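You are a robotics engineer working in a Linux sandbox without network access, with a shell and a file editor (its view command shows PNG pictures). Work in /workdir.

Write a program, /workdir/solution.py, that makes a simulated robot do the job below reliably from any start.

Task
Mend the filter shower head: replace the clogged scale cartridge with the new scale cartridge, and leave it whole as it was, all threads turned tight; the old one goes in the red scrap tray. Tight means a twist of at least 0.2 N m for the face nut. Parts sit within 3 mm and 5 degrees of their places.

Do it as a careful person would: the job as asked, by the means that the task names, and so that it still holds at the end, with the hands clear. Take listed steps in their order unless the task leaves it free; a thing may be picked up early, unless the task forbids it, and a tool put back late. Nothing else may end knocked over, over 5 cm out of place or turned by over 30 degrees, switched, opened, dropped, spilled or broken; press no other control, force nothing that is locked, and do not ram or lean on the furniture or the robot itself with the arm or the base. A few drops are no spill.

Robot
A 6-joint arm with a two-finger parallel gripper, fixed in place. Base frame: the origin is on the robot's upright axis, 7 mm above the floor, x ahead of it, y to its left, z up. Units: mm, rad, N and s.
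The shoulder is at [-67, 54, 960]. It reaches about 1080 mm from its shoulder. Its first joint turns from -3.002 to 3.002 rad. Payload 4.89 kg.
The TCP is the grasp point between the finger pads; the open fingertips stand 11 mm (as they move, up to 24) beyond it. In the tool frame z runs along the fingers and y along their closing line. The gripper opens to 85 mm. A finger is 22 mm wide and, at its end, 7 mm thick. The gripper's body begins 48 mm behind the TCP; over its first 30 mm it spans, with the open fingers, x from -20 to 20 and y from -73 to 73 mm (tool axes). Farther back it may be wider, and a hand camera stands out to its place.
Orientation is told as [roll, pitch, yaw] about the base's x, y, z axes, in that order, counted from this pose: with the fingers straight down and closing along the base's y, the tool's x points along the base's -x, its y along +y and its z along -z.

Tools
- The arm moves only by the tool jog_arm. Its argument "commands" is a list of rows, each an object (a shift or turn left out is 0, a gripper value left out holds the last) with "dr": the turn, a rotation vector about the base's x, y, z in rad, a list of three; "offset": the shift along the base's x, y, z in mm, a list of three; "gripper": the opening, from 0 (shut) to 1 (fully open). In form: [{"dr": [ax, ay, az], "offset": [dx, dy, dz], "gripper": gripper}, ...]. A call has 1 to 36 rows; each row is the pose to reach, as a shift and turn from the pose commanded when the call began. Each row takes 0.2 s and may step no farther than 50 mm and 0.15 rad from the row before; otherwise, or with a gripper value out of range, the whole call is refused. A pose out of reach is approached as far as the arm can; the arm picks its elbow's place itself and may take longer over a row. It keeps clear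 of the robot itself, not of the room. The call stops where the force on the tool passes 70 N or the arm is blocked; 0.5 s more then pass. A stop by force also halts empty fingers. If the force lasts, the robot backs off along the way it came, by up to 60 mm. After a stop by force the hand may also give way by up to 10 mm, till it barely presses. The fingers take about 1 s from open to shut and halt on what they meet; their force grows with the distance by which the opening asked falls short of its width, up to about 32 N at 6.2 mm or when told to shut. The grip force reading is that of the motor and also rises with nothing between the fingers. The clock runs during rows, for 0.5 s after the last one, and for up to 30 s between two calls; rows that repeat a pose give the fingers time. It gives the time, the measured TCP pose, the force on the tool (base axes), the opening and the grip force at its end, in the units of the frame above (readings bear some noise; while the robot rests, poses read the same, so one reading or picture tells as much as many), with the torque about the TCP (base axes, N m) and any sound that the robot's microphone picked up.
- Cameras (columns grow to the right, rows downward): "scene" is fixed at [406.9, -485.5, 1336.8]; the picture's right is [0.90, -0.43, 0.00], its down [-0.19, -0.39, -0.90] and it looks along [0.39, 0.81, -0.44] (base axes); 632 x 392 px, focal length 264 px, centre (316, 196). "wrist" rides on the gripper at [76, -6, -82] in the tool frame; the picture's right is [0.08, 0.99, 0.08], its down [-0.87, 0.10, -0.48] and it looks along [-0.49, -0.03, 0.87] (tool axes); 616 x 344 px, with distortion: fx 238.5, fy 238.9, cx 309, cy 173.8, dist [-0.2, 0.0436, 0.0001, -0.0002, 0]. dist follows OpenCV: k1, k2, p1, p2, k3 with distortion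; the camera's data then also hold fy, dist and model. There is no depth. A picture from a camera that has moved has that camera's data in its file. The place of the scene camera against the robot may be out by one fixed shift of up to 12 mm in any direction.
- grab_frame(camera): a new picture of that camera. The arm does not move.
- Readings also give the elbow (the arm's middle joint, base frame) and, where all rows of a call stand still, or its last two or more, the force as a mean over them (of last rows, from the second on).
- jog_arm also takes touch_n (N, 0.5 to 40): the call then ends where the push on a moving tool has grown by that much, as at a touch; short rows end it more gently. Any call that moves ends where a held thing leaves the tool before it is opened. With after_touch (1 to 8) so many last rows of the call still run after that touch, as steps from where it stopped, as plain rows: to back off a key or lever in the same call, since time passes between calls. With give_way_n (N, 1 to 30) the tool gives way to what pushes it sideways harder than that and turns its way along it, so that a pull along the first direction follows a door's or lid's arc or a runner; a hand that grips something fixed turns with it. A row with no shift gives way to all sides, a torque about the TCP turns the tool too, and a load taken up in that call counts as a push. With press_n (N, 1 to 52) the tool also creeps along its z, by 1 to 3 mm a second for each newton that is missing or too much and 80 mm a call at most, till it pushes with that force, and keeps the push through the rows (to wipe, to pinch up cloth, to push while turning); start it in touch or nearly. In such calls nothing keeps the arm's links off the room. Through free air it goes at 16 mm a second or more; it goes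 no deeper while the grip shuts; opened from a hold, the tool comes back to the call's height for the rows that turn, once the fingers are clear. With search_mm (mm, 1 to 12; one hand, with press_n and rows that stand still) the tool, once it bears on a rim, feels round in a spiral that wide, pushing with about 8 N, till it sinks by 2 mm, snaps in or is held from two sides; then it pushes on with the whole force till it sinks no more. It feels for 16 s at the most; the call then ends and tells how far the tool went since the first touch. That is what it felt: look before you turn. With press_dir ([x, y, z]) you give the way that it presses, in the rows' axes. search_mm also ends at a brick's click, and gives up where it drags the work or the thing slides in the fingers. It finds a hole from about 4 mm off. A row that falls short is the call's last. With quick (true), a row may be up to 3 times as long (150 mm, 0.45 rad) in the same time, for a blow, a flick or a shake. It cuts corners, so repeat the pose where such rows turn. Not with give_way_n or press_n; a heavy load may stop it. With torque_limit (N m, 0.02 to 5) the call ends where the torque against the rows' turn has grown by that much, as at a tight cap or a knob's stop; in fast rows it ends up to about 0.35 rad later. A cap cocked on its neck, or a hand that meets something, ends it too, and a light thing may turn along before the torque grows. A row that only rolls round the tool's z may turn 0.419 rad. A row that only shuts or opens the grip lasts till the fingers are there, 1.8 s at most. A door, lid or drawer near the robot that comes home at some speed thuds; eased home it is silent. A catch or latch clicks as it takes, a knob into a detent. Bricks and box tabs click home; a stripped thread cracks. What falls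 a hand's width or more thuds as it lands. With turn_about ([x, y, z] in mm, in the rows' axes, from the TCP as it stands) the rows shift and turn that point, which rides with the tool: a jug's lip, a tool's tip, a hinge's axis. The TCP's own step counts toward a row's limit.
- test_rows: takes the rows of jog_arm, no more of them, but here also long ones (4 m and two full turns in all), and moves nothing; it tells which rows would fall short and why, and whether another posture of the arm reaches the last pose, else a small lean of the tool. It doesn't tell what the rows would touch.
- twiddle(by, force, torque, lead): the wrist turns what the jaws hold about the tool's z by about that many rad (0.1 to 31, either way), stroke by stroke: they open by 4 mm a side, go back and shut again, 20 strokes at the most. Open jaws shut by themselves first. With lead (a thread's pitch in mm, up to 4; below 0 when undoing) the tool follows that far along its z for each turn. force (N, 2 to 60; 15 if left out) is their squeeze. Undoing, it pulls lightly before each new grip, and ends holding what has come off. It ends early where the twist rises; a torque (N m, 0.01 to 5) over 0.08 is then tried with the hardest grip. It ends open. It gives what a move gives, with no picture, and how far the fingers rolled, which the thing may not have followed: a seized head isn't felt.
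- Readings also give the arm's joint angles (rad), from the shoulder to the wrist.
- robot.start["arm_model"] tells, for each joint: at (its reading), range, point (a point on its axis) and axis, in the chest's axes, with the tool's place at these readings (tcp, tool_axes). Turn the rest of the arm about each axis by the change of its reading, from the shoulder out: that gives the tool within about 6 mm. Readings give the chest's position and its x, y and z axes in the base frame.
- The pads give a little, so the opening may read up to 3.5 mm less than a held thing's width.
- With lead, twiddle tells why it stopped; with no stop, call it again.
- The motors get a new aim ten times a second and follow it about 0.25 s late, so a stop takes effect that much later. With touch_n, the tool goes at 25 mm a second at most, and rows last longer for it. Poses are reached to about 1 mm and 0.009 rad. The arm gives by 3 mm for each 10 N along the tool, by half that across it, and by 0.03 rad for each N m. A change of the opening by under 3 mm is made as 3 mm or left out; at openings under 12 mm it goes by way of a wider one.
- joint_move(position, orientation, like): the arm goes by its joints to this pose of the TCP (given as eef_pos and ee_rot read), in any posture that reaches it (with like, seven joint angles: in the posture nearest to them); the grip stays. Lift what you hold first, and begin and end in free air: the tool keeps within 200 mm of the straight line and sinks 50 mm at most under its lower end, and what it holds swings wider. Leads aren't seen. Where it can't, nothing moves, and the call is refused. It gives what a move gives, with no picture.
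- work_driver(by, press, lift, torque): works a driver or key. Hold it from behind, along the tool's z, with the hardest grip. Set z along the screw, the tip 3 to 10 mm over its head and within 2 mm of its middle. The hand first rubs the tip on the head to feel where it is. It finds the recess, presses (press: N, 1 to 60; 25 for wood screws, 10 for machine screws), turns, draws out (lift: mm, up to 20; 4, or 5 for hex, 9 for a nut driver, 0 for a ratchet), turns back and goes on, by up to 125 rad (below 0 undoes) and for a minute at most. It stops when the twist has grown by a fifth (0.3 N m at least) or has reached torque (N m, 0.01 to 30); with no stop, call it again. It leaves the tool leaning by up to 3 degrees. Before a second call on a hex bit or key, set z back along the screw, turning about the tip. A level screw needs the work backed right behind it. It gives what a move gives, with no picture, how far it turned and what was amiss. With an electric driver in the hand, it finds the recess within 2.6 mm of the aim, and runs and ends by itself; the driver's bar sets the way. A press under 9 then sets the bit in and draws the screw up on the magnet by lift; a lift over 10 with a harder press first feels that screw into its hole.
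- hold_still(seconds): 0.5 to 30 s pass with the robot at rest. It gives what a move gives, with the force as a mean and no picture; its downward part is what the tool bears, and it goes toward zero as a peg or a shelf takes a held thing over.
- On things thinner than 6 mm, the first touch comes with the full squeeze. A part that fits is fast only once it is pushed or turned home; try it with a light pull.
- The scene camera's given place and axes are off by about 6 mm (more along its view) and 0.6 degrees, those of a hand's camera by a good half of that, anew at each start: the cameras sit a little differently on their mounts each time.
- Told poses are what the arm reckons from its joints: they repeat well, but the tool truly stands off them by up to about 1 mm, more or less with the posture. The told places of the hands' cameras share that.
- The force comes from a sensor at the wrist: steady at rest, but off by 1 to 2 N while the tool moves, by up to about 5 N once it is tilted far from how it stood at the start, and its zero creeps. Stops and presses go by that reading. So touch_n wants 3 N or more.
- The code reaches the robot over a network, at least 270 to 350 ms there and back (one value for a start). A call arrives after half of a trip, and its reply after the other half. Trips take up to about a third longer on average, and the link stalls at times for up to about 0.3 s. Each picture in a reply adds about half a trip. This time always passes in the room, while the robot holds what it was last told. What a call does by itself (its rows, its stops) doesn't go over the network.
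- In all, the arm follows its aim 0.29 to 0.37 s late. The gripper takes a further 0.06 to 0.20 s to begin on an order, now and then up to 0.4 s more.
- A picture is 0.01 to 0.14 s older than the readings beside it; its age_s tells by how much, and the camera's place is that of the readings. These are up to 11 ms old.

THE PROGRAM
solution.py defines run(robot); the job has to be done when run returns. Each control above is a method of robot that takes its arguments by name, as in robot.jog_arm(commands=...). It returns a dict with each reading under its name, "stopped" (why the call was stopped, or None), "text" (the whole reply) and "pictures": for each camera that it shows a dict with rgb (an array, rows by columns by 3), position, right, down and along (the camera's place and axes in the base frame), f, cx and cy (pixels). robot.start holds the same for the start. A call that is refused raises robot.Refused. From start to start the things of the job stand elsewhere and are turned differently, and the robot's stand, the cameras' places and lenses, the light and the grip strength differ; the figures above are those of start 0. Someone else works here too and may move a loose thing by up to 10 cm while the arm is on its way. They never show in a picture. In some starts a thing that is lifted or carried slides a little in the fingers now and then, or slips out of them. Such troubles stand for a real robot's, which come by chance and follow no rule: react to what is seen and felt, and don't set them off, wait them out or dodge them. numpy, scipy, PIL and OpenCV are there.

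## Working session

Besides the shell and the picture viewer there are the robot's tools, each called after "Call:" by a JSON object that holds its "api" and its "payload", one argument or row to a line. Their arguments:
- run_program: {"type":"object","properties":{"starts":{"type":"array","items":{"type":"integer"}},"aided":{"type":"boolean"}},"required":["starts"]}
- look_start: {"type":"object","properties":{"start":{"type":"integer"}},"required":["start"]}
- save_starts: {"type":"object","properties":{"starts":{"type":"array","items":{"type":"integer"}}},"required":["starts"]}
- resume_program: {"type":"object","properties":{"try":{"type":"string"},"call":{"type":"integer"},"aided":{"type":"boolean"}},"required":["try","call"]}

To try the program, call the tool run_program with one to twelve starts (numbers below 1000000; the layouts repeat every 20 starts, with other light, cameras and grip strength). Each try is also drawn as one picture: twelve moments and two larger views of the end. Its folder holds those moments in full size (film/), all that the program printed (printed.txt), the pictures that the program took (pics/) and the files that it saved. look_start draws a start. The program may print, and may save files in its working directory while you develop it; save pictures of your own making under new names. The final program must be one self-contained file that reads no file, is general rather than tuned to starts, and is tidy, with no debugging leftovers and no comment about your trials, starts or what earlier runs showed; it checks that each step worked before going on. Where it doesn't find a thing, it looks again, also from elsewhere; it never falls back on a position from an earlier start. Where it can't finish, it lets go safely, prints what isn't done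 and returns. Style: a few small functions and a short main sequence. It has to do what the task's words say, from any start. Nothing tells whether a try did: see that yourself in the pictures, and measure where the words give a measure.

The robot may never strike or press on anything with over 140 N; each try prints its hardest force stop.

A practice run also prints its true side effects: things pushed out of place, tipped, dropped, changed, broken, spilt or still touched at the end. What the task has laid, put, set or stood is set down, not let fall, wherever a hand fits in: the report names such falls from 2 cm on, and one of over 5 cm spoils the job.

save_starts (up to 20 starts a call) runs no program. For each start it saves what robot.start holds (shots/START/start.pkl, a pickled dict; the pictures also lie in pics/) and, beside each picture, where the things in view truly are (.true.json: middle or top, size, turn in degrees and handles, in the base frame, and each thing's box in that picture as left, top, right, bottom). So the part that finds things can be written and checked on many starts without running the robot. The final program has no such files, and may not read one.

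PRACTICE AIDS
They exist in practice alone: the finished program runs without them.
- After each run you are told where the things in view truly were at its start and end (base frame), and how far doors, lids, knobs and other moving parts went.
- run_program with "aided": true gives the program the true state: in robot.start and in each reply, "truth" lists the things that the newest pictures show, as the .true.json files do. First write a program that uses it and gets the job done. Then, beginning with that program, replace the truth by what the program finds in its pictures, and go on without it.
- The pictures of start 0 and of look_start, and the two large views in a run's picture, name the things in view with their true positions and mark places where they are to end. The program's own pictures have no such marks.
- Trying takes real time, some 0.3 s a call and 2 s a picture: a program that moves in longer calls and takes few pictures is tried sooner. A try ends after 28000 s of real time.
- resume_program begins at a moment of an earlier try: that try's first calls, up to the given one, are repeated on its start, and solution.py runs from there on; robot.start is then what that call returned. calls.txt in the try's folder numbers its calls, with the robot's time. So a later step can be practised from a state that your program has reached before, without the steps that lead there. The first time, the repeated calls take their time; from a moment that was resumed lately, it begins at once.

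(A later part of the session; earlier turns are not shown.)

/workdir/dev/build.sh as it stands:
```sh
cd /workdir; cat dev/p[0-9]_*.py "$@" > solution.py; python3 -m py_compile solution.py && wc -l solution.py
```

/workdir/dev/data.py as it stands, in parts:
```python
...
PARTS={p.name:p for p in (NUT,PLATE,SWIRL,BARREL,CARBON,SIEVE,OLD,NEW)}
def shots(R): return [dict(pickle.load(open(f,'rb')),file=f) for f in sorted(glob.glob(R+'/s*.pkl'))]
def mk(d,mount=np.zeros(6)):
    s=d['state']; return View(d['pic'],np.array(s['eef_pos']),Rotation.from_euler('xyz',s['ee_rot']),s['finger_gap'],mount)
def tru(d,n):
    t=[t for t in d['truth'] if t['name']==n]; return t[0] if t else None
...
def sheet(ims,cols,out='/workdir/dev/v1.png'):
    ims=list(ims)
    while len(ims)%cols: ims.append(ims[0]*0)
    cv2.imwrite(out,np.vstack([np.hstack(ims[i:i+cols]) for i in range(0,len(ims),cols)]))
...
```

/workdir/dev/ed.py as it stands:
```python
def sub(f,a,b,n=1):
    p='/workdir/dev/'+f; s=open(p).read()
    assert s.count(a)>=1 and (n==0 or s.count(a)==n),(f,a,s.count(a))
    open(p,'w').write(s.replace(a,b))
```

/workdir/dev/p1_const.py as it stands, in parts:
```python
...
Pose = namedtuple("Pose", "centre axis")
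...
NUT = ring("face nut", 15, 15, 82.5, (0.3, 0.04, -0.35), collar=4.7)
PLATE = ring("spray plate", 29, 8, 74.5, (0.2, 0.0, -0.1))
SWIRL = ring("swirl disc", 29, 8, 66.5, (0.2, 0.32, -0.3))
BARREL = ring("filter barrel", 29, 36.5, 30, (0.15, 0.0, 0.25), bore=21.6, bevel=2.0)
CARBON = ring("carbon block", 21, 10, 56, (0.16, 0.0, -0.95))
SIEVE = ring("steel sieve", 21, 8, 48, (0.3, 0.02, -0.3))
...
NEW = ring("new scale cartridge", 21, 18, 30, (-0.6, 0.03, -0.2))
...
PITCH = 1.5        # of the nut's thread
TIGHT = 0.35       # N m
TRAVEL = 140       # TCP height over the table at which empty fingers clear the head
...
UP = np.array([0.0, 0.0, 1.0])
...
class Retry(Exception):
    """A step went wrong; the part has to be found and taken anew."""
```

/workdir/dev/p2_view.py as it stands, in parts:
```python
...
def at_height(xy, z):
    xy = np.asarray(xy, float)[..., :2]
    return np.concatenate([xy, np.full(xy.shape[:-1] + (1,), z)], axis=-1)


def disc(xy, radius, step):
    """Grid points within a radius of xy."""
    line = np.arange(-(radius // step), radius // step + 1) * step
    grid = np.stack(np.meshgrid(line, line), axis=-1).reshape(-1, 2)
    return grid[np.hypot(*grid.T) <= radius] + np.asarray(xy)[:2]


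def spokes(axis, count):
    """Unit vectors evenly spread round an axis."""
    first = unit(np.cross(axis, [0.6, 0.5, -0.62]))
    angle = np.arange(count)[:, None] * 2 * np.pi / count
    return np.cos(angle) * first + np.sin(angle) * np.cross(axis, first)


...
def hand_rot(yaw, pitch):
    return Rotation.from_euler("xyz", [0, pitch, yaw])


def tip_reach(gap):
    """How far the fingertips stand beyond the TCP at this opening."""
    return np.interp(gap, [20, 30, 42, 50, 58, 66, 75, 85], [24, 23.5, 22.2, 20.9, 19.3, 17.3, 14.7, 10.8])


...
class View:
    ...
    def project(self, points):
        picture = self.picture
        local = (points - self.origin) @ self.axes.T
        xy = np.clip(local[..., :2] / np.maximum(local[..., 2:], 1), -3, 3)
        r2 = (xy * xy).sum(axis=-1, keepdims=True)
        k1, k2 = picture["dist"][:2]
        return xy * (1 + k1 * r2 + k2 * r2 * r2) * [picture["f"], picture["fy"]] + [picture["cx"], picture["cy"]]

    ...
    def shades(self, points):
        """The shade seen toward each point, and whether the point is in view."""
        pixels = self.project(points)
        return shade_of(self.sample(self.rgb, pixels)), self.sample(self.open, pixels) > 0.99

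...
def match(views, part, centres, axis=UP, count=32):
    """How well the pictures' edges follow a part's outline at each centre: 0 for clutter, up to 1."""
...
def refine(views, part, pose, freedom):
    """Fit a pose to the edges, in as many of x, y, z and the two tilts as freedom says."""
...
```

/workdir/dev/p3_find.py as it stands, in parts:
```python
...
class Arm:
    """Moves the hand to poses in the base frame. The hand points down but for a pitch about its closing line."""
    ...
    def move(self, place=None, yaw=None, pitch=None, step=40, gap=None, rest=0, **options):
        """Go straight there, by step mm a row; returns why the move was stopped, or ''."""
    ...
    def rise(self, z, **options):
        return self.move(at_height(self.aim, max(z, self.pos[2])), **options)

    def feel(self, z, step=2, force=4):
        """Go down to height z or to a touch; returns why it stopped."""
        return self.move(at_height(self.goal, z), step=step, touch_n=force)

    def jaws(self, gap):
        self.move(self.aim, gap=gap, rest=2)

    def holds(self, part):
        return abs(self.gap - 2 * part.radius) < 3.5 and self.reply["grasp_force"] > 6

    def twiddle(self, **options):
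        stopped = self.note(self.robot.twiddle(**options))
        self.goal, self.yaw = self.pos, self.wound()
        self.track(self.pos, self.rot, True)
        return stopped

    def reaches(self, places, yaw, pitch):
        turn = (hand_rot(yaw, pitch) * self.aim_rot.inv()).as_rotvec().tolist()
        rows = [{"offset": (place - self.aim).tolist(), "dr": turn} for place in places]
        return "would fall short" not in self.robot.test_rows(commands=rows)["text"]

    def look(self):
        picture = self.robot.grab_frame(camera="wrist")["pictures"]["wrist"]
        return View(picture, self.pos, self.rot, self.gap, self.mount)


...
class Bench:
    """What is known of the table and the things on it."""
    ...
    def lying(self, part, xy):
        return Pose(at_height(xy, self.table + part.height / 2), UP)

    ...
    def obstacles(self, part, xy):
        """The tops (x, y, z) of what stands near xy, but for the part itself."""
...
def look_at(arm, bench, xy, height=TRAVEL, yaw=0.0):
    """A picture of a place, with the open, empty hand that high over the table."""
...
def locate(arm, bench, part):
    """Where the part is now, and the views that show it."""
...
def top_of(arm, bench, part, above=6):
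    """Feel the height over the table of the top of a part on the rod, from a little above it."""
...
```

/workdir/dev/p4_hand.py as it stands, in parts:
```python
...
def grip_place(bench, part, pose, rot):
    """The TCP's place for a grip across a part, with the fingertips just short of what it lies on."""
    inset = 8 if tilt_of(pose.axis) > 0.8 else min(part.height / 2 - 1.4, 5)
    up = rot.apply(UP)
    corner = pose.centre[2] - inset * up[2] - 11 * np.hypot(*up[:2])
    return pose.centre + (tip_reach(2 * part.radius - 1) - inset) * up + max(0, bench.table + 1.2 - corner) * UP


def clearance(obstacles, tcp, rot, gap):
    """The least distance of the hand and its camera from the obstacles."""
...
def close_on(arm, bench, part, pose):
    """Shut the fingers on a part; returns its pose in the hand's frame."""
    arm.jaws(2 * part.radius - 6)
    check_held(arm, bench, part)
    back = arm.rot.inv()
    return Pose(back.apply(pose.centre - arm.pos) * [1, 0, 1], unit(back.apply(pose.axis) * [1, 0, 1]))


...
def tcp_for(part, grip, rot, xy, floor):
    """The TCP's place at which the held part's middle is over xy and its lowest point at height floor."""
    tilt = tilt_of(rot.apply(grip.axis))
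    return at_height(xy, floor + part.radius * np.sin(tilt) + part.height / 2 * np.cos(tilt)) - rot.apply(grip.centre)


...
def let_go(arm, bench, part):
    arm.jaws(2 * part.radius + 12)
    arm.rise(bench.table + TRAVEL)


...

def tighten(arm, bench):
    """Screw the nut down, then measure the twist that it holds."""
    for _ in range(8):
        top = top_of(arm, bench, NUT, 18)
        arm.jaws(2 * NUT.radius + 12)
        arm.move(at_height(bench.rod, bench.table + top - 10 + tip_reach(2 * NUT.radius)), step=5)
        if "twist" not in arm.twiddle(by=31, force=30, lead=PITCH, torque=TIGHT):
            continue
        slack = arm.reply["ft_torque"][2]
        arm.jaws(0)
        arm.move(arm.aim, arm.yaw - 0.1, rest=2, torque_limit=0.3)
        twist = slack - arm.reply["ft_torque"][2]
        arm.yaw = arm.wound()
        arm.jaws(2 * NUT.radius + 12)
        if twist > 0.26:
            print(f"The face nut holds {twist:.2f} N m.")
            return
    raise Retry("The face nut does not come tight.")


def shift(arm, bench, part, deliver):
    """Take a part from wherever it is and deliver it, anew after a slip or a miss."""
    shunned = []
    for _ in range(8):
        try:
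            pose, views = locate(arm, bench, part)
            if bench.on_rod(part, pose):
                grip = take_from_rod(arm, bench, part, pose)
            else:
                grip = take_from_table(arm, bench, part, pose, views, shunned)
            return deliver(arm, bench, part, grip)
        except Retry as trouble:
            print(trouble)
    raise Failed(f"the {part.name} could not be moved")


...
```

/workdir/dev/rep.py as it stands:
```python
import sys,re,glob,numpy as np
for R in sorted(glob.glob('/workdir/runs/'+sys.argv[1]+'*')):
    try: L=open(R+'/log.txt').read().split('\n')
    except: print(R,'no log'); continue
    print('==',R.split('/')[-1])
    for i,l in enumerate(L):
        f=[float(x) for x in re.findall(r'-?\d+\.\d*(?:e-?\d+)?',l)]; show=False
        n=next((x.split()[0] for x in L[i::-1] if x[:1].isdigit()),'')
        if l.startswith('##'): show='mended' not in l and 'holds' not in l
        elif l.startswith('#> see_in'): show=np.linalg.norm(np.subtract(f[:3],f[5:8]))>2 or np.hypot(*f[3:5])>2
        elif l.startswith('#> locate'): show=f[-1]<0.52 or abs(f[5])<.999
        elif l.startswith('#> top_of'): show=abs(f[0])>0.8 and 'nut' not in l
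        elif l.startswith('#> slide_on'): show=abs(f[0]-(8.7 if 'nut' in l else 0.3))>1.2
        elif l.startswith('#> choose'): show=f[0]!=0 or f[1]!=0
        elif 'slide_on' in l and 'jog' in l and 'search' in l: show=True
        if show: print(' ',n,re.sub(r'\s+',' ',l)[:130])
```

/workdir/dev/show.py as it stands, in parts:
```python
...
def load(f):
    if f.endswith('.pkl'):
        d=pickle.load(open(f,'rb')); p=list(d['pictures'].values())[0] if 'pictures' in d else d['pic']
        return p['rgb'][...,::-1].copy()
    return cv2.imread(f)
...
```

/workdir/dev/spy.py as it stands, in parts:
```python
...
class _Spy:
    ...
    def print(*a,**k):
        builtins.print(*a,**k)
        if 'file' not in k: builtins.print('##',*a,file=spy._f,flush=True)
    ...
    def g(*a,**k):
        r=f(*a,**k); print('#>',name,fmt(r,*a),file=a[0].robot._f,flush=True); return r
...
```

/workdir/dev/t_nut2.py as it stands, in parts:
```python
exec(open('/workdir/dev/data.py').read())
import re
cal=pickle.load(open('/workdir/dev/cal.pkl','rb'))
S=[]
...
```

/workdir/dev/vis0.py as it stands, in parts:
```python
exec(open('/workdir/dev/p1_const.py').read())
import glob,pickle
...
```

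```bash
cd /workdir; python3 dev/rep.py 011; for s in 10 3; do echo == $s; grep -E 'tighten|^##' runs/011_start$s/log.txt | grep -v 'top_of<' | grep -vE 'jaws<top|rise<top|feel<top' | head -26 | cut -c1-250; done
```

```text
== 011_start10
  61 #> see_in_hand face nut [ 0.1 -0.7 -18.5] [-0.6 -0.8] was [ -0. -0. -21.]
  395 ## The face nut does not come tight.
  509 ## The face nut does not come tight.
  545 #> see_in_hand face nut [ -0.6 -0.6 -18.6] [-0.7 -0.3] was [ -0. -0. -21.]
== 011_start14
  268 ## The swirl disc is not in the fingers.
  271 ## The swirl disc is not where it was; looking for it.
  283 #> choose_grip swirl disc [-0.79 0. 74. ]
== 011_start18
== 011_start3
  61 #> see_in_hand face nut [ 0.7 0.5 -17.9] [-0.4 -1.3] was [ -0. -0. -21.]
  129 #> locate steel sieve [622.3 479.6 788.5] [0. 0. 1.] m=0.49
== 011_start5
  60 #> see_in_hand face nut [ 0.2 0.3 -18.6] [-0.7 -0.5] was [ -0. -0. -21.]
  160 #> choose_grip new scale cartridge [ 0.26 0. 58. ]
  316 #> see_in_hand face nut [ -0.3 0.5 -15. ] [-1.1 0.7] was [ -0.6 0.5 -17.2]
  325 ## The face nut did not lie square in the fingers.
== 011_start6
  60 #> see_in_hand face nut [ -0.5 -0. -16.1] [-0. -0.2] was [ -0. -0. -21.]
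  143 #> locate clogged scale cartridge [775.7 87.4 785. ] [0. 0. 1.] m=0.49
  160 #> choose_grip new scale cartridge [ 0.79 0. 58. ]
  394 ## The face nut does not come tight.
== 10
326 jaws<tighten<fit:face_nut jog 752.9 [781.6, 399.3, 874.9] [0.0, 0.0, 0.002] F [0.04, -0.62, -0.31] Tz 0.02 g 42.0 0.1  
327 tighten<fit:face_nut jog 754.7 [781.1, 398.5, 859.7] [0.0, -0.002, 0.002] F [0.2, -0.5, 0.4] Tz 0.04 g 42.0 0.0  
328 twiddle<tighten<fit:face_nut twi 822.2 [781.4, 399.2, 855.5] [-0.002, 0.012, -2.278] F [-0.01, -0.25, -0.34] Tz 0.02 g 43.9 0.1  {'fingers rolled': 17.977, 'strokes': 7}
333 jaws<tighten<fit:face_nut jog 831.1 [780.9, 398.8, 870.7] [-0.002, 0.0, -2.278] F [0.3, -0.2, -1.03] Tz 0.01 g 42.0 0.0  
334 tighten<fit:face_nut jog 832.9 [781.8, 399.5, 855.4] [-0.002, 0.0, -2.278] F [0.0, -0.5, -0.4] Tz 0.04 g 42.0 0.0  
335 twiddle<tighten<fit:face_nut twi 899.5 [781.0, 399.2, 852.6] [0.007, -0.005, -2.278] F [0.41, -0.36, -0.38] Tz 0.03 g 43.9 0.1  {'fingers rolled': 15.708, 'strokes': 6}
340 jaws<tighten<fit:face_nut jog 908.0 [781.7, 398.7, 866.8] [-0.002, -0.005, -2.278] F [0.6, -0.26, -0.3] Tz 0.02 g 42.0 0.1  
341 tighten<fit:face_nut jog 909.8 [782.0, 399.1, 851.2] [-0.002, -0.005, -2.278] F [0.7, -0.1, -0.2] Tz 0.03 g 42.0 0.1  
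342 twiddle<tighten<fit:face_nut twi 946.2 [780.9, 399.1, 850.9] [0.0, 0.0, 0.149] F [0.23, -0.54, -0.35] Tz 0.02 g 43.9 0.2 the twist at the wrist rose to the torque asked for {'fingers rolled': 3.543, 'strokes': 4}
343 jaws<tighten<fit:face_nut jog 948.3 [780.9, 399.1, 850.9] [0.0, 0.0, 0.149] F [0.24, -0.55, -0.12] Tz 0.01 g 28.8 55.7  
344 tighten<fit:face_nut jog 949.5 [780.9, 399.1, 850.9] [0.0, 0.0, 0.128] F [0.7, 0.1, -0.7] Tz -0.22 g 29.2 55.8 stopped in row 2: the torque grew by the amount asked 
345 jaws<tighten<fit:face_nut jog 951.5 [780.9, 399.1, 850.9] [0.0, 0.0, 0.14] F [0.55, 0.02, -0.47] Tz 0.03 g 42.0 0.0  
350 jaws<tighten<fit:face_nut jog 961.1 [781.5, 398.6, 866.0] [0.0, 0.0, 0.131] F [0.41, -0.49, -0.48] Tz 0.01 g 42.0 0.0  
351 tighten<fit:face_nut jog 962.9 [781.1, 399.4, 850.5] [0.0, 0.0, 0.131] F [0.4, -0.5, 0.0] Tz 0.02 g 42.0 0.1  
352 twiddle<tighten<fit:face_nut twi 976.1 [781.1, 399.1, 850.8] [-0.002, 0.0, 0.119] F [0.52, -0.33, 0.11] Tz 0.03 g 43.9 0.1 the twist at the wrist rose to the torque asked for {'fingers rolled': 0.0, 'strokes': 2}
353 jaws<tighten<fit:face_nut jog 977.7 [781.1, 399.1, 850.9] [-0.002, 0.0, 0.119] F [0.48, -0.39, 0.3] Tz 0.08 g 29.2 56.1  
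354 tighten<fit:face_nut jog 978.9 [781.1, 399.1, 850.9] [-0.002, 0.0, 0.106] F [0.7, 0.2, -0.5] Tz -0.12 g 29.2 55.5 stopped in row 2: the torque grew by the amount asked 
355 jaws<tighten<fit:face_nut jog 980.4 [781.1, 399.1, 850.9] [-0.002, 0.0, 0.108] F [0.65, 0.0, -0.33] Tz 0.03 g 42.0 0.1  
360 jaws<tighten<fit:face_nut jog 990.0 [781.3, 398.9, 866.2] [-0.002, 0.0, 0.108] F [0.44, -0.33, -0.8] Tz 0.01 g 42.0 0.0  
361 tighten<fit:face_nut jog 991.7 [781.5, 398.8, 850.2] [-0.002, 0.0, 0.108] F [0.6, -0.4, 0.1] Tz 0.02 g 42.0 0.0  
362 twiddle<tighten<fit:face_nut twi 1005.3 [781.3, 399.2, 850.4] [0.0, 0.0, 0.098] F [0.37, -0.4, -0.33] Tz 0.02 g 43.9 0.2 the twist at the wrist rose to the torque asked for {'fingers rolled': 0.0, 'strokes': 2}
363 jaws<tighten<fit:face_nut jog 1007.4 [781.3, 399.2, 850.5] [-0.002, 0.0, 0.101] F [0.35, -0.39, -0.07] Tz 0.15 g 29.2 55.5  
364 tighten<fit:face_nut jog 1008.6 [781.3, 399.2, 850.4] [0.0, 0.0, 0.092] F [0.5, -0.3, -0.3] Tz -0.1 g 29.2 55.8 stopped in row 2: the torque grew by the amount asked 
365 jaws<tighten<fit:face_nut jog 1010.4 [781.3, 399.2, 850.4] [0.0, 0.0, 0.096] F [0.37, -0.34, -0.17] Tz 0.02 g 42.0 0.0  
370 jaws<tighten<fit:face_nut jog 1018.9 [781.4, 398.7, 866.4] [0.0, 0.0, 0.087] F [0.63, -0.15, -0.38] Tz 0.01 g 42.0 0.0  
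371 tighten<fit:face_nut jog 1020.7 [781.7, 399.0, 850.4] [-0.002, 0.0, 0.087] F [0.1, -0.3, 0.1] Tz 0.03 g 42.0 0.1  
== 3
329 jaws<tighten<fit:face_nut jog 770.0 [622.8, 479.4, 872.3] [0.005, 0.005, -0.007] F [0.13, -0.22, -0.05] Tz 0.0 g 42.4 0.0  
330 tighten<fit:face_nut jog 771.8 [622.9, 479.4, 856.3] [0.0, -0.003, 0.0] F [0.8, 0.3, 0.0] Tz 0.01 g 42.4 0.0  
331 twiddle<tighten<fit:face_nut twi 841.9 [622.4, 479.4, 853.7] [0.003, -0.007, -2.103] F [0.43, -0.38, -0.33] Tz 0.0 g 44.4 0.0  {'fingers rolled': 17.802, 'strokes': 7}
336 jaws<tighten<fit:face_nut jog 850.1 [622.4, 479.6, 867.9] [-0.005, -0.002, -2.103] F [0.4, -0.84, 0.13] Tz 0.0 g 42.4 0.1  
337 tighten<fit:face_nut jog 851.9 [623.5, 480.2, 852.2] [-0.005, -0.002, -2.103] F [0.7, -0.2, 0.2] Tz 0.01 g 42.4 0.1  
338 twiddle<tighten<fit:face_nut twi 918.2 [622.1, 479.4, 848.6] [0.009, -0.005, -2.098] F [0.41, -0.23, -0.03] Tz 0.0 g 44.4 0.1  {'fingers rolled': 15.708, 'strokes': 6}
343 jaws<tighten<fit:face_nut jog 927.9 [622.4, 479.4, 864.4] [0.0, 0.0, -2.098] F [0.42, 0.3, -0.64] Tz 0.01 g 42.4 0.0  
344 tighten<fit:face_nut jog 929.7 [622.7, 479.9, 848.1] [0.0, 0.0, -2.098] F [1.3, -0.5, -0.4] Tz 0.02 g 42.4 0.0  
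345 twiddle<tighten<fit:face_nut twi 967.4 [622.7, 479.7, 847.3] [0.003, -0.003, 1.206] F [0.75, -0.32, 0.08] Tz 0.0 g 43.6 0.1 the twist at the wrist rose to the torque asked for {'fingers rolled': 3.962, 'strokes': 4}
346 jaws<tighten<fit:face_nut jog 969.1 [622.7, 479.7, 847.4] [0.003, -0.003, 1.206] F [0.78, -0.42, 0.38] Tz 0.22 g 28.8 74.7  
347 tighten<fit:face_nut jog 970.4 [622.7, 479.9, 847.3] [0.0, -0.002, 1.176] F [0.9, 1.0, -0.1] Tz -0.69 g 29.2 82.2 stopped in row 2: the torque grew by the amount asked 
348 jaws<tighten<fit:face_nut jog 972.0 [622.7, 479.8, 847.3] [0.002, -0.002, 1.201] F [0.59, 0.02, -0.26] Tz 0.0 g 41.5 0.1  
## The face nut holds 0.69 N m.
## The shower head is mended.
```

```bash
cd /workdir && sed -n 343,349p runs/011_start3/calls.txt | cut -c1-150; cat > solution.py <<'E'
import numpy as np
def run(robot):
    def yaw():
        r=robot.grab_frame(camera='wrist')
        return [(t['yaw'],t['centre']) for t in r['truth'] if t['name']=='face nut']
    print(yaw())
    for tq in (0.35,0.35,0.45,0.45,0.6,0.8,1.0,1.3):
        r=robot.twiddle(by=3,force=30,lead=1.5,torque=tq)
        print(tq,r['stopped'],r.get('fingers rolled'),r['ee_rot'][2],yaw(),[ (k,v) for k,v in r.items() if 'sound' in k or 'heard' in k])
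E
```

```text
343 927.9 s jog_arm
344 929.7 s jog_arm
345 967.4 s twiddle
346 969.1 s jog_arm
347 970.4 s jog_arm
348 972.0 s jog_arm
349 973.1 s jog_arm
```

Call:
{"api": "resume_program", "payload": {
  "try": "011_start3",
  "call": 345,
  "aided": true
}}

```text
start 3: the program ran to its end; ended at 1087 s after 17 calls; force stops 0; side effects: the hand isn't clear of sh spray; picture: runs/012_start3/film.png
truly, at the start (base frame, mm): new scale cartridge middle [463.0, 473.0, 745.0], turned -45.0 degrees; filter barrel middle [623.0, 479.0, 785.0], turned 12.0 degrees; swirl disc middle [623.0, 479.0, 807.0], turned 12.0 degrees; spray plate middle [623.0, 479.0, 815.0], turned 12.0 degrees; face nut middle [623.0, 479.0, 827.0], turned 117.0 degrees; red scrap tray top [715.0, 209.0, 740.0], turned -156.0 degrees; scrap tray middle [715.0, 209.0, 749.0], turned -156.0 degrees
truly, at the end (base frame, mm): filter barrel middle [623.0, 479.0, 785.0], turned 12.0 degrees; swirl disc middle [623.0, 480.0, 807.0], turned 12.0 degrees; spray plate middle [623.0, 480.0, 815.0], turned 12.0 degrees; face nut middle [623.0, 479.0, 826.0], turned -79.0 degrees; clogged scale cartridge middle [717.0, 209.0, 749.0], turned 12.0 degrees; red scrap tray top [716.0, 209.0, 740.0], turned -156.0 degrees; scrap tray middle [716.0, 209.0, 749.0], turned -156.0 degrees; leaflet middle [922.0, 567.0, 869.0], turned -86.0 degrees
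[(-66.0, [623.0, 479.0, 826.0])]
0.35 the twist at the wrist rose to the torque asked for 0.0 1.175 [(-68.0, [623.0, 479.0, 826.0])] []
0.35 the twist at the wrist rose to the torque asked for 0.0 1.142 [(-70.0, [623.0, 479.0, 826.0])] []
0.45 the twist at the wrist rose to the torque asked for 0.0 1.129 [(-70.0, [623.0, 479.0, 826.0])] []
0.45 the twist at the wrist rose to the torque asked for 0.0 1.11 [(-71.0, [623.0, 479.0, 826.0])] []
0.6 the twist at the wrist rose to the torque asked for 0.0 1.056 [(-74.0, [623.0, 479.0, 826.0])] []
0.8 the twist at the wrist rose to the torque asked for 0.0 1.009 [(-76.0, [623.0, 479.0, 826.0])] []
1.0 the twist at the wrist rose to the torque asked for 0.0 0.977 [(-76.0, [623.0, 479.0, 826.0])] []
1.3 None 3.002 -2.047 [(-79.0, [623.0, 479.0, 826.0])] []
```

```bash
cd /workdir && awk '$1>=306 && $1<=324 || (/^#/ && f) {print; f=($1<324)}' runs/011_start5/log.txt | cut -c1-200 | head -34; echo;  awk '$1>=260 && $1<=292 || (/^#/ && f) {print; f=($1<292)}' runs/011_start14/log.txt | cut -c1-200 | head -42
```

```text
306 take_from_table:face_nut jog 723.8 [787.9, 198.2, 877.0] [0.004, -0.002, 0.0] F [0.4, 0.3, 0.2] Tz -0.01 g 46.1 0.0  
307 take_from_table:face_nut jog 725.5 [788.0, 198.2, 793.3] [0.004, -0.002, 0.0] F [0.5, -0.2, 0.1] Tz -0.01 g 46.4 0.2  
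308 take_from_table:face_nut PIC ([788.0, 200.0, 744.0], 0)
309 take_from_table:face_nut jog 727.3 [787.9, 198.2, 793.4] [0.004, -0.003, 0.0] F [0.0, -0.3, 0.2] Tz -0.01 g 46.4 0.0  
310 feel<take_from_table:face_nut jog 729.8 [788.1, 198.0, 763.6] [0.004, -0.002, 0.0] F [0.1, -0.6, -0.2] Tz 0.0 g 46.1 0.1  
311 jaws<close_on<take_from_table:face_nut jog 731.9 [788.2, 198.1, 763.8] [-0.005, 0.001, 0.0] F [-0.03, -0.71, -0.02] Tz 0.0 g 28.7 42.4  
312 carry<take_from_table:face_nut jog 733.2 [788.3, 198.2, 782.6] [-0.005, 0.001, 0.0] F [0.4, 0.2, 0.1] Tz -0.03 g 28.7 43.0  
313 see_in_hand<take_from_table:face_nut PIC ([788.0, 200.0, 764.0], 0)
#> see_in_hand face nut [ -0.6   0.5 -17.2] [-0.6 -0.1] was [  0.1   0.  -18.9]
314 carry<lift_clear<slide_on:face_nut jog 735.8 [788.0, 198.3, 873.0] [-0.005, 0.001, 0.0] F [-0.6, -0.3, 0.4] Tz -0.02 g 28.7 41.1  
315 carry<slide_on<fit:face_nut jog 738.1 [921.6, 176.7, 873.2] [0.002, 0.0, 0.0] F [0.1, -0.2, -0.6] Tz -0.01 g 28.7 40.5  
316 see_in_hand<slide_on<fit:face_nut PIC ([921.0, 179.0, 857.0], 0)
#> see_in_hand face nut [ -0.3   0.5 -15. ] [-1.1  0.7] was [ -0.6   0.5 -17.2]
317 carry<lift_clear<park:face_nut jog 739.9 [921.4, 177.0, 873.3] [0.002, -0.002, 0.0] F [-0.1, 0.1, -0.7] Tz 0.0 g 28.7 40.6  
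318 carry<lower<park:face_nut jog 742.2 [787.3, 197.4, 871.3] [0.0, 0.021, 0.0] F [-0.7, -0.2, 0.1] Tz -0.01 g 28.7 41.2  
319 see_in_hand<lower<park:face_nut PIC ([787.0, 199.0, 855.0], 1)
#> see_in_hand face nut [  0.4   0.6 -15.6] [-1.2  0.1] was [ -0.3   0.5 -15. ]
320 carry<lower<park:face_nut jog 744.6 [787.3, 197.6, 805.6] [0.0, 0.021, 0.0] F [-0.2, -0.1, 0.0] Tz -0.01 g 28.7 40.9  
321 see_in_hand<lower<park:face_nut PIC ([787.0, 199.0, 790.0], 1)
#> see_in_hand face nut [ -0.2   0.2 -15.5] [-1.3  0.5] was [  0.4   0.6 -15.6]
322 carry<lower<park:face_nut jog 746.5 [787.2, 197.4, 768.7] [0.0, 0.023, 0.0] F [-0.2, 0.7, -0.7] Tz -0.01 g 28.7 41.0  
323 feel<lower<park:face_nut jog 748.6 [787.0, 197.3, 761.3] [0.0, 0.023, 0.0] F [-0.2, -1.1, 1.0] Tz -0.01 g 28.7 40.7 stopped in row 6: TOUCH 
324 jaws<let_go<lower:face_nut jog 750.5 [787.6, 198.1, 761.4] [0.0, 0.023, 0.0] F [-0.11, -0.58, 0.86] Tz -0.01 g 41.5 0.2  

260 take_from_table:swirl_disc jog 635.1 [613.7, 419.2, 785.4] [-0.002, 0.002, 0.0] F [-0.1, 0.2, -0.2] Tz 0.03 g 74.4 0.1  
261 take_from_table:swirl_disc PIC ([614.0, 420.0, 743.0], 0)
262 take_from_table:swirl_disc jog 636.8 [613.5, 420.2, 785.6] [0.0, 0.002, 0.0] F [-0.6, -0.1, 0.1] Tz 0.02 g 74.4 0.0  
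263 feel<take_from_table:swirl_disc jog 639.1 [612.7, 420.1, 760.0] [0.0, 0.002, 0.0] F [-0.5, 0.3, -0.2] Tz 0.04 g 74.4 0.0  
264 jaws<close_on<take_from_table:swirl_disc jog 641.4 [612.7, 420.1, 760.2] [0.0, 0.002, 0.0] F [-0.39, 0.25, 0.21] Tz 0.03 g 57.6 50.6  
265 carry<take_from_table:swirl_disc jog 642.8 [613.6, 419.5, 779.9] [0.0, 0.002, 0.0] F [-0.4, 0.1, -0.7] Tz 0.01 g 57.6 50.7  
266 see_in_hand<take_from_table:swirl_disc PIC ([615.0, 420.0, 763.0], 0)
#> see_in_hand swirl disc [  0.9   0.3 -17.4] [-0.6 -0.1] was [  0.6  -0.  -17.3]
267 carry<lift_clear<slide_on:swirl_disc jog 645.3 [613.0, 419.3, 871.8] [0.0, 0.002, 0.0] F [-0.1, 0.4, -0.9] Tz 0.0 g 57.6 50.7  
268 carry<slide_on<fit:swirl_disc jog 647.0 [665.9, 345.6, 871.8] [0.005, 0.003, 0.0] F [-0.3, 0.1, -0.1] Tz 0.02 g 51.6 0.1 stopped in row 5: the held thing left the tool {'heard': 'thud'}
## The swirl disc is not in the fingers.
269 rise<look_at<locate:swirl_disc jog 648.1 [666.0, 345.3, 878.7] [0.002, 0.002, 0.0] F [-0.5, 0.3, -0.3] Tz 0.0 g 51.6 0.2  
270 look_at<locate:swirl_disc jog 650.2 [666.1, 345.3, 878.8] [0.002, 0.002, 0.0] F [-0.6, -0.1, -0.3] Tz 0.0 g 85.2 0.0  
271 look_at<locate:swirl_disc PIC ([643.0, 377.0, 743.0], 0)
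## The swirl disc is not where it was; looking for it.
272 look_at<search<locate:swirl_disc jog 653.0 [510.4, 345.7, 1028.8] [0.002, 0.002, 0.0] F [0.4, 0.2, -0.3] Tz 0.0 g 85.2 0.0  
273 look_at<search<locate:swirl_disc PIC ([643.0, 377.0, 743.0], 0)
274 look_at<search<locate:swirl_disc jog 655.5 [621.2, 255.8, 1028.6] [-0.003, -0.003, 0.0] F [-0.3, 0.1, -0.1] Tz 0.01 g 85.2 0.1  
275 look_at<search<locate:swirl_disc PIC ([643.0, 377.0, 743.0], 0)
276 look_at<search<locate:swirl_disc jog 658.3 [621.1, 436.0, 1028.8] [-0.002, 0.0, 0.0] F [-0.2, -0.2, 0.0] Tz 0.03 g 85.2 0.1  
277 look_at<search<locate:swirl_disc PIC ([643.0, 377.0, 743.0], 0)
278 look_at<search<locate:swirl_disc jog 661.0 [623.6, 378.2, 913.7] [0.0, -0.001, 0.0] F [-0.5, 0.0, 0.3] Tz 0.03 g 85.2 0.1  
279 look_at<search<locate:swirl_disc PIC ([643.0, 377.0, 743.0], 0)
280 look_at<search<locate:swirl_disc jog 663.4 [669.0, 308.3, 913.7] [0.0, -0.001, 0.0] F [-0.3, 0.2, 0.1] Tz 0.03 g 85.2 0.0  
281 look_at<search<locate:swirl_disc PIC ([643.0, 377.0, 743.0], 0)
282 look_at<search<locate:swirl_disc jog 665.8 [669.1, 449.0, 914.5] [-0.002, -0.001, 0.0] F [-0.3, -0.7, 0.1] Tz 0.01 g 85.2 0.0  
283 look_at<search<locate:swirl_disc PIC ([643.0, 377.0, 743.0], 0)
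#> locate swirl disc [642.3 376.3 742.9] [0. 0. 1.] m=0.91
#> choose_grip swirl disc [-0.79  0.   74.  ]
285 take_from_table:swirl_disc jog 669.8 [642.7, 376.7, 879.3] [0.004, 0.002, -0.785] F [-0.4, 0.0, 0.2] Tz 0.04 g 74.4 0.0  
286 take_from_table:swirl_disc jog 671.5 [642.2, 375.9, 785.8] [0.002, 0.002, -0.784] F [-0.5, 0.0, 0.2] Tz 0.02 g 74.4 0.1  
287 take_from_table:swirl_disc PIC ([643.0, 377.0, 743.0], 0)
288 take_from_table:swirl_disc jog 673.2 [642.7, 376.7, 785.7] [0.002, 0.002, -0.784] F [-0.3, 0.3, -0.2] Tz 0.03 g 74.4 0.0  
289 feel<take_from_table:swirl_disc jog 675.6 [642.9, 376.6, 760.0] [0.002, 0.002, -0.784] F [-0.2, 0.1, 0.1] Tz 0.04 g 74.4 0.0  
290 jaws<close_on<take_from_table:swirl_disc jog 677.7 [643.0, 376.6, 760.3] [-0.002, -0.007, -0.784] F [-0.2, 0.07, 0.42] Tz 0.03 g 56.4 45.5  
291 carry<take_from_table:swirl_disc jog 679.0 [642.5, 377.4, 779.5] [-0.002, 0.002, -0.783] F [0.0, 0.2, -0.5] Tz 0.02 g 56.4 45.6  
292 see_in_hand<take_from_table:swirl_disc PIC ([642.0, 377.0, 763.0], 1)
```

```bash
cd /workdir && python3 - <<'E'
exec(open('/workdir/dev/ed.py').read())
s=open('dev/p4_hand.py').read()
a=s.index('def tighten'); b=s.index('def shift(')
s=s[:a]+'''def tighten(arm, bench):
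    """Screw the nut down and firm it up, then try that it withstands the twist."""
    for twist in np.linspace(1.5 * TIGHT, 1.1 * TIGHT, 7):
        top = top_of(arm, bench, NUT, 18)
        arm.jaws(2 * NUT.radius + 12)
        arm.move(at_height(bench.rod, bench.table + top - 10 + tip_reach(2 * NUT.radius)), step=5)
        if "twist" in arm.twiddle(by=31, force=30, lead=PITCH, torque=twist):
            arm.twiddle(by=0.5, force=60, lead=PITCH, torque=2.5 * TIGHT)
            if "twist" in arm.twiddle(by=0.3, force=60, lead=PITCH, torque=twist):
                print(f"The face nut withstands {twist:.2f} N m.")
                return
    raise Retry("The face nut does not come tight.")


'''+s[b:]
open('dev/p4_hand.py','w').write(s)
sub('p1_const.py','TIGHT = 0.35       # N m','TIGHT = 0.2        # the least twist, in N m')
E
grep -n 'locate' runs/011_start3/log.txt | grep '#>' | cut -c1-100 | sed -n 7,15p; grep 'look_at<locate:new' runs/011_start3/log.txt | cut -c1-80
cat > dev/x_flip.py <<'E'

def _exp(robot):
    arm,bench=Arm(robot),Bench()
    arm.mount,b=_pk.load(open('/workdir/runs/011_start3/bench.pk','rb')); vars(bench).update(b)
    arm.rise(bench.table+400); arm.move(at_height(bench.rod-[80,0],bench.table+400))
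    T={t['name']:t for t in robot.grab_frame(camera='wrist')['truth']}
    for p in (NUT,PLATE,SWIRL,BARREL,CARBON,SIEVE,NEW): bench.loose[p]=bench.lying(p,T[p.name]['centre'])
    for part in (NUT,PLATE,SWIRL,SIEVE,BARREL):
        pose,views=locate(arm,bench,part); gap=2*part.radius+14
        ob=bench.obstacles(part,pose.centre)
        opts=sorted((-min(10,*[clearance(ob,grip_place(bench,part,pose,hand_rot(y,p))+dz*UP,hand_rot(y,p),gap) for p,dz in((1.0,0),(-.57,10))])+.1*abs(y),y) for y in np.arange(-8,12)*np.pi/12)
        for c,yaw in opts:
            tcp=grip_place(bench,part,pose,hand_rot(yaw,1.0))
            if arm.reaches([at_height(tcp,bench.table+TRAVEL),tcp],yaw,1.0): break
        print(part.name,c,yaw)
        arm.move(at_height(tcp,bench.table+TRAVEL),yaw,0.0,gap=gap); arm.move(None,yaw,1.0)
        arm.move(tcp+30*UP); print(arm.feel(tcp[2],step=4,force=6), arm.pos-tcp)
        try: grip=close_on(arm,bench,part,pose)
        except Retry as e: print(e); continue
        arm.rise(bench.table+TRAVEL); arm.look()
        rot=hand_rot(yaw,-0.57)
        arm.move(tcp_for(part,grip,rot,pose.centre,bench.table+100),yaw,-0.57)
        arm.move(tcp_for(part,grip,rot,pose.centre,bench.table+8)); z=arm.goal[2]
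        print(arm.feel(z-14),arm.pos[2]-z+8)
        let_go(arm,bench,part)
        for y in (yaw, yaw-np.pi*np.sign(yaw+1e-3-0.6)):
            look_at(arm,bench,pose.centre[:2]-60*np.array([np.cos(y),np.sin(y)]),yaw=y)
_run=_exp
E
sh dev/build.sh dev/spy.py dev/x_flip.py
```

```text
168:#> locate clogged scale cartridge [622.4 479.7 776.5] [0. 0. 1.] m=0.54
188:#> locate new scale cartridge [463.4 473.  745.5] [0. 0. 1.] m=0.85
217:#> locate steel sieve [511.6 666.  740.5] [0. 0. 1.] m=0.82
246:#> locate carbon block [487.6 375.  741.5] [0. 0. 1.] m=0.80
275:#> locate filter barrel [505.4 564.6 754.8] [0. 0. 1.] m=0.89
304:#> locate swirl disc [582.6 347.6 740.5] [0. 0. 1.] m=0.85
335:#> locate spray plate [595.2 612.  740.5] [0. 0. 1.] m=0.82
364:#> locate face nut [685.1 359.8 744. ] [0. 0. 1.] m=0.79
160 look_at<locate:new_scale_cartridge jog 488.8 [463.5, 472.7, 876.2] [-0.005, 
161 look_at<locate:new_scale_cartridge PIC ([463.0, 473.0, 745.0], 0)
1017 solution.py
```

Call:
{"api": "resume_program", "payload": {
  "try": "011_start3",
  "call": 160,
  "aided": true
}}

```text
start 3: the program ran to its end; ended at 681 s after 106 calls; force stops 0; side effects: none; picture: runs/013_start3/film.png
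truly, at the start (base frame, mm): new scale cartridge middle [463.0, 473.0, 745.0], turned -45.0 degrees; filter barrel middle [623.0, 479.0, 785.0], turned 12.0 degrees; swirl disc middle [623.0, 479.0, 807.0], turned 12.0 degrees; spray plate middle [623.0, 479.0, 815.0], turned 12.0 degrees; face nut middle [623.0, 479.0, 827.0], turned 117.0 degrees; red scrap tray top [715.0, 209.0, 740.0], turned -156.0 degrees; scrap tray middle [715.0, 209.0, 749.0], turned -156.0 degrees
truly, at the end (base frame, mm): new scale cartridge middle [463.0, 473.0, 745.0], turned -45.0 degrees; steel sieve middle [513.0, 668.0, 758.0], turned 74.0 degrees; carbon block middle [487.0, 375.0, 741.0], turned 12.0 degrees; filter barrel middle [505.0, 559.0, 766.0], turned 75.0 degrees; swirl disc middle [582.0, 351.0, 766.0], turned 90.0 degrees; spray plate middle [596.0, 612.0, 740.0], turned 12.0 degrees; leaflet middle [922.0, 567.0, 869.0], turned -86.0 degrees
face nut -8.564182596487049 -0.5235987755982988
 [-0.15438064  0.08059314  0.01594986]
stopped in row 7: the force on the tool changed by as much as was asked; the commanded pose now lies on the row's line, as far along as the tool got 0.24255193210228754
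spray plate -6.670833132412416 -1.0471975511965976
stopped in row 8: the force on the tool changed by as much as was asked; the commanded pose now lies on the row's line, as far along as the tool got [-0.17686468  0.41926132  6.2041742 ]
The spray plate is not in the fingers.
swirl disc -10.0 0.0
 [ 0.01207683 -0.08712071 -0.3958258 ]
stopped in row 6: the force on the tool changed by as much as was asked; the commanded pose now lies on the row's line, as far along as the tool got -0.19539541348081002
steel sieve -9.712020673420936 2.8797932657906435
 [ 0.40133464  0.6132056  -0.21317477]
stopped in row 7: the force on the tool changed by as much as was asked; the commanded pose now lies on the row's line, as far along as the tool got -0.3509583777362195
filter barrel -9.973820061220085 -0.2617993877991494
 [ 0.24956952 -0.29119373  0.11186656]
stopped in row 7: the force on the tool changed by as much as was asked; the commanded pose now lies on the row's line, as far along as the tool got 0.4058506583368171
```

```bash
cd /workdir && cat > dev/t1.py <<'E'
exec(open('/workdir/dev/data.py').read())
R='/workdir/runs/013_start3'
m,b=pickle.load(open('/workdir/runs/011_start3/bench.pk','rb'))
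ims=[]
for d in shots(R):
    if not d['tag'].startswith('look_at<_exp'): continue
    n=d['tag'].split(':')[1].replace('_',' '); t=tru(d,n); v=mk(d,m)
    if not t: continue
    print(n,t['tilt'])
    px=v.project(np.array(t['centre'])); k=int(PARTS[n].radius*5)
    ims.append(cv2.resize(cv2.getRectSubPix(v.picture['rgb'][...,::-1].copy(),(k,k),tuple(px)),(300,300),interpolation=cv2.INTER_CUBIC))
sheet(ims[::2]+ims[1::2],len(ims)//2)
E
python3 dev/t1.py; grep spray runs/013_start3/log.txt | cut -c1-200 | tail -4
```

```text
face nut 90
face nut 90
swirl disc 90
swirl disc 90
steel sieve 90
steel sieve 90
filter barrel 90
filter barrel 90
34 _exp:spray_plate jog 547.3 [602.6, 599.9, 787.3] [0.002, 0.998, -1.047] F [-0.7, -1.4, -0.6] Tz -0.21 g 72.0 0.1  
35 feel<_exp:spray_plate jog 550.0 [602.4, 599.9, 763.7] [-0.002, 0.991, -1.045] F [0.3, -0.2, -0.1] Tz -0.08 g 72.0 0.1 stopped in row 8: TOUCH 
36 jaws<close_on<_exp:spray_plate jog 551.6 [603.2, 599.2, 764.9] [0.002, 1.0, -1.045] F [-0.36, -0.12, 4.48] Tz -0.11 g 50.9 0.1  
## The spray plate is not in the fingers.
```

View /workdir/dev/v1.png

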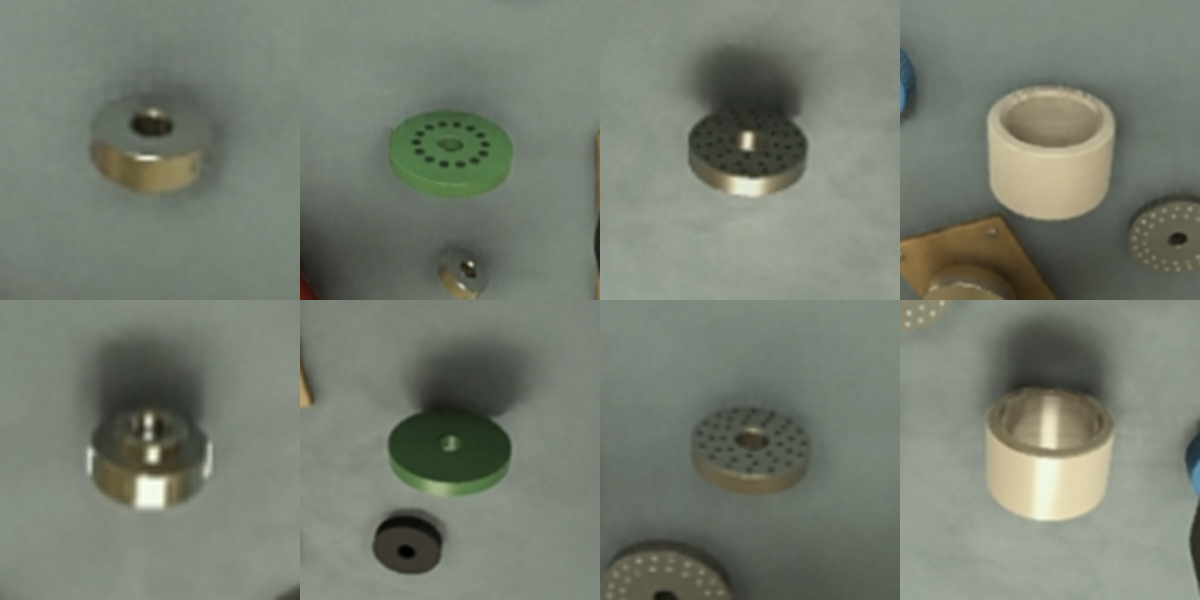

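```bash
cd /workdir && cat > dev/t_dots.py <<'E'
exec(open('/workdir/dev/data.py').read())
cal=pickle.load(open('/workdir/dev/cal.pkl','rb'))
for R in glob.glob('/workdir/runs/01[01]_*'):
    m,b=pickle.load(open(R+'/bench.pk','rb')); cal[R]=(m,b['rod'],b['table'])
S={PLATE:[],SWIRL:[]}
for R,(m,c,Z) in cal.items():
    for d in shots(R):
        n=d['tag'].split(':')[1].replace('_',' '); P=PARTS.get(n)
        if P not in S or d['state']['grasp_force']>5 or not tru(d,n) or tru(d,n)['centre'][2]>Z+10 or d['state']['eef_pos'][2]<Z+100: continue
        v=mk(d,m); g=at_height(disc(tru(d,n)['centre'],5,1),Z+4); p=refine([v],P,Pose(g[match([v],P,g).argmax()],UP),2)
        if match([v],P,*p)>.6 and v.tcp[2]<Z+200: S[P].append((v,p))
for P in S:
    print(P.name,len(S[P]))
    for r in np.arange(9,27,1.):
        A=np.array([abs(np.fft.rfft(v.shades(p.centre+4*UP+r*spokes(UP,128))[0][:,2]))/64 for v,p in S[P]])
        k=8+A.mean(0)[8:].argmax(); print(r,k,'%.3f %.3f %.3f'%(A[:,k].min(),A[:,k].mean(),A[:,k].max()),end=' | ')
    print()
E
python3 dev/t_dots.py
```

```text
spray plate 33
9.0 8 0.000 0.001 0.005 | 10.0 9 0.000 0.001 0.005 | 11.0 9 0.000 0.001 0.005 | 12.0 8 0.000 0.002 0.005 | 13.0 8 0.000 0.002 0.004 | 14.0 8 0.000 0.002 0.004 | 15.0 8 0.000 0.001 0.005 | 16.0 17 0.000 0.002 0.005 | 17.0 17 0.002 0.011 0.021 | 18.0 17 0.028 0.052 0.062 | 19.0 17 0.049 0.105 0.150 | 20.0 17 0.051 0.107 0.150 | 21.0 17 0.033 0.055 0.069 | 22.0 17 0.003 0.013 0.023 | 23.0 22 0.013 0.027 0.034 | 24.0 22 0.040 0.080 0.108 | 25.0 22 0.052 0.114 0.167 | 26.0 22 0.044 0.085 0.106 | 
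swirl disc 36
9.0 8 0.000 0.002 0.004 | 10.0 8 0.000 0.002 0.004 | 11.0 8 0.000 0.002 0.007 | 12.0 14 0.002 0.005 0.010 | 13.0 14 0.031 0.039 0.046 | 14.0 14 0.087 0.132 0.173 | 15.0 14 0.156 0.244 0.319 | 16.0 14 0.193 0.290 0.366 | 17.0 14 0.164 0.246 0.320 | 18.0 14 0.099 0.135 0.170 | 19.0 14 0.026 0.041 0.049 | 20.0 14 0.001 0.006 0.013 | 21.0 8 0.000 0.002 0.005 | 22.0 8 0.000 0.002 0.005 | 23.0 8 0.000 0.002 0.004 | 24.0 8 0.000 0.002 0.004 | 25.0 9 0.000 0.002 0.006 | 26.0 8 0.000 0.002 0.005 | 
```

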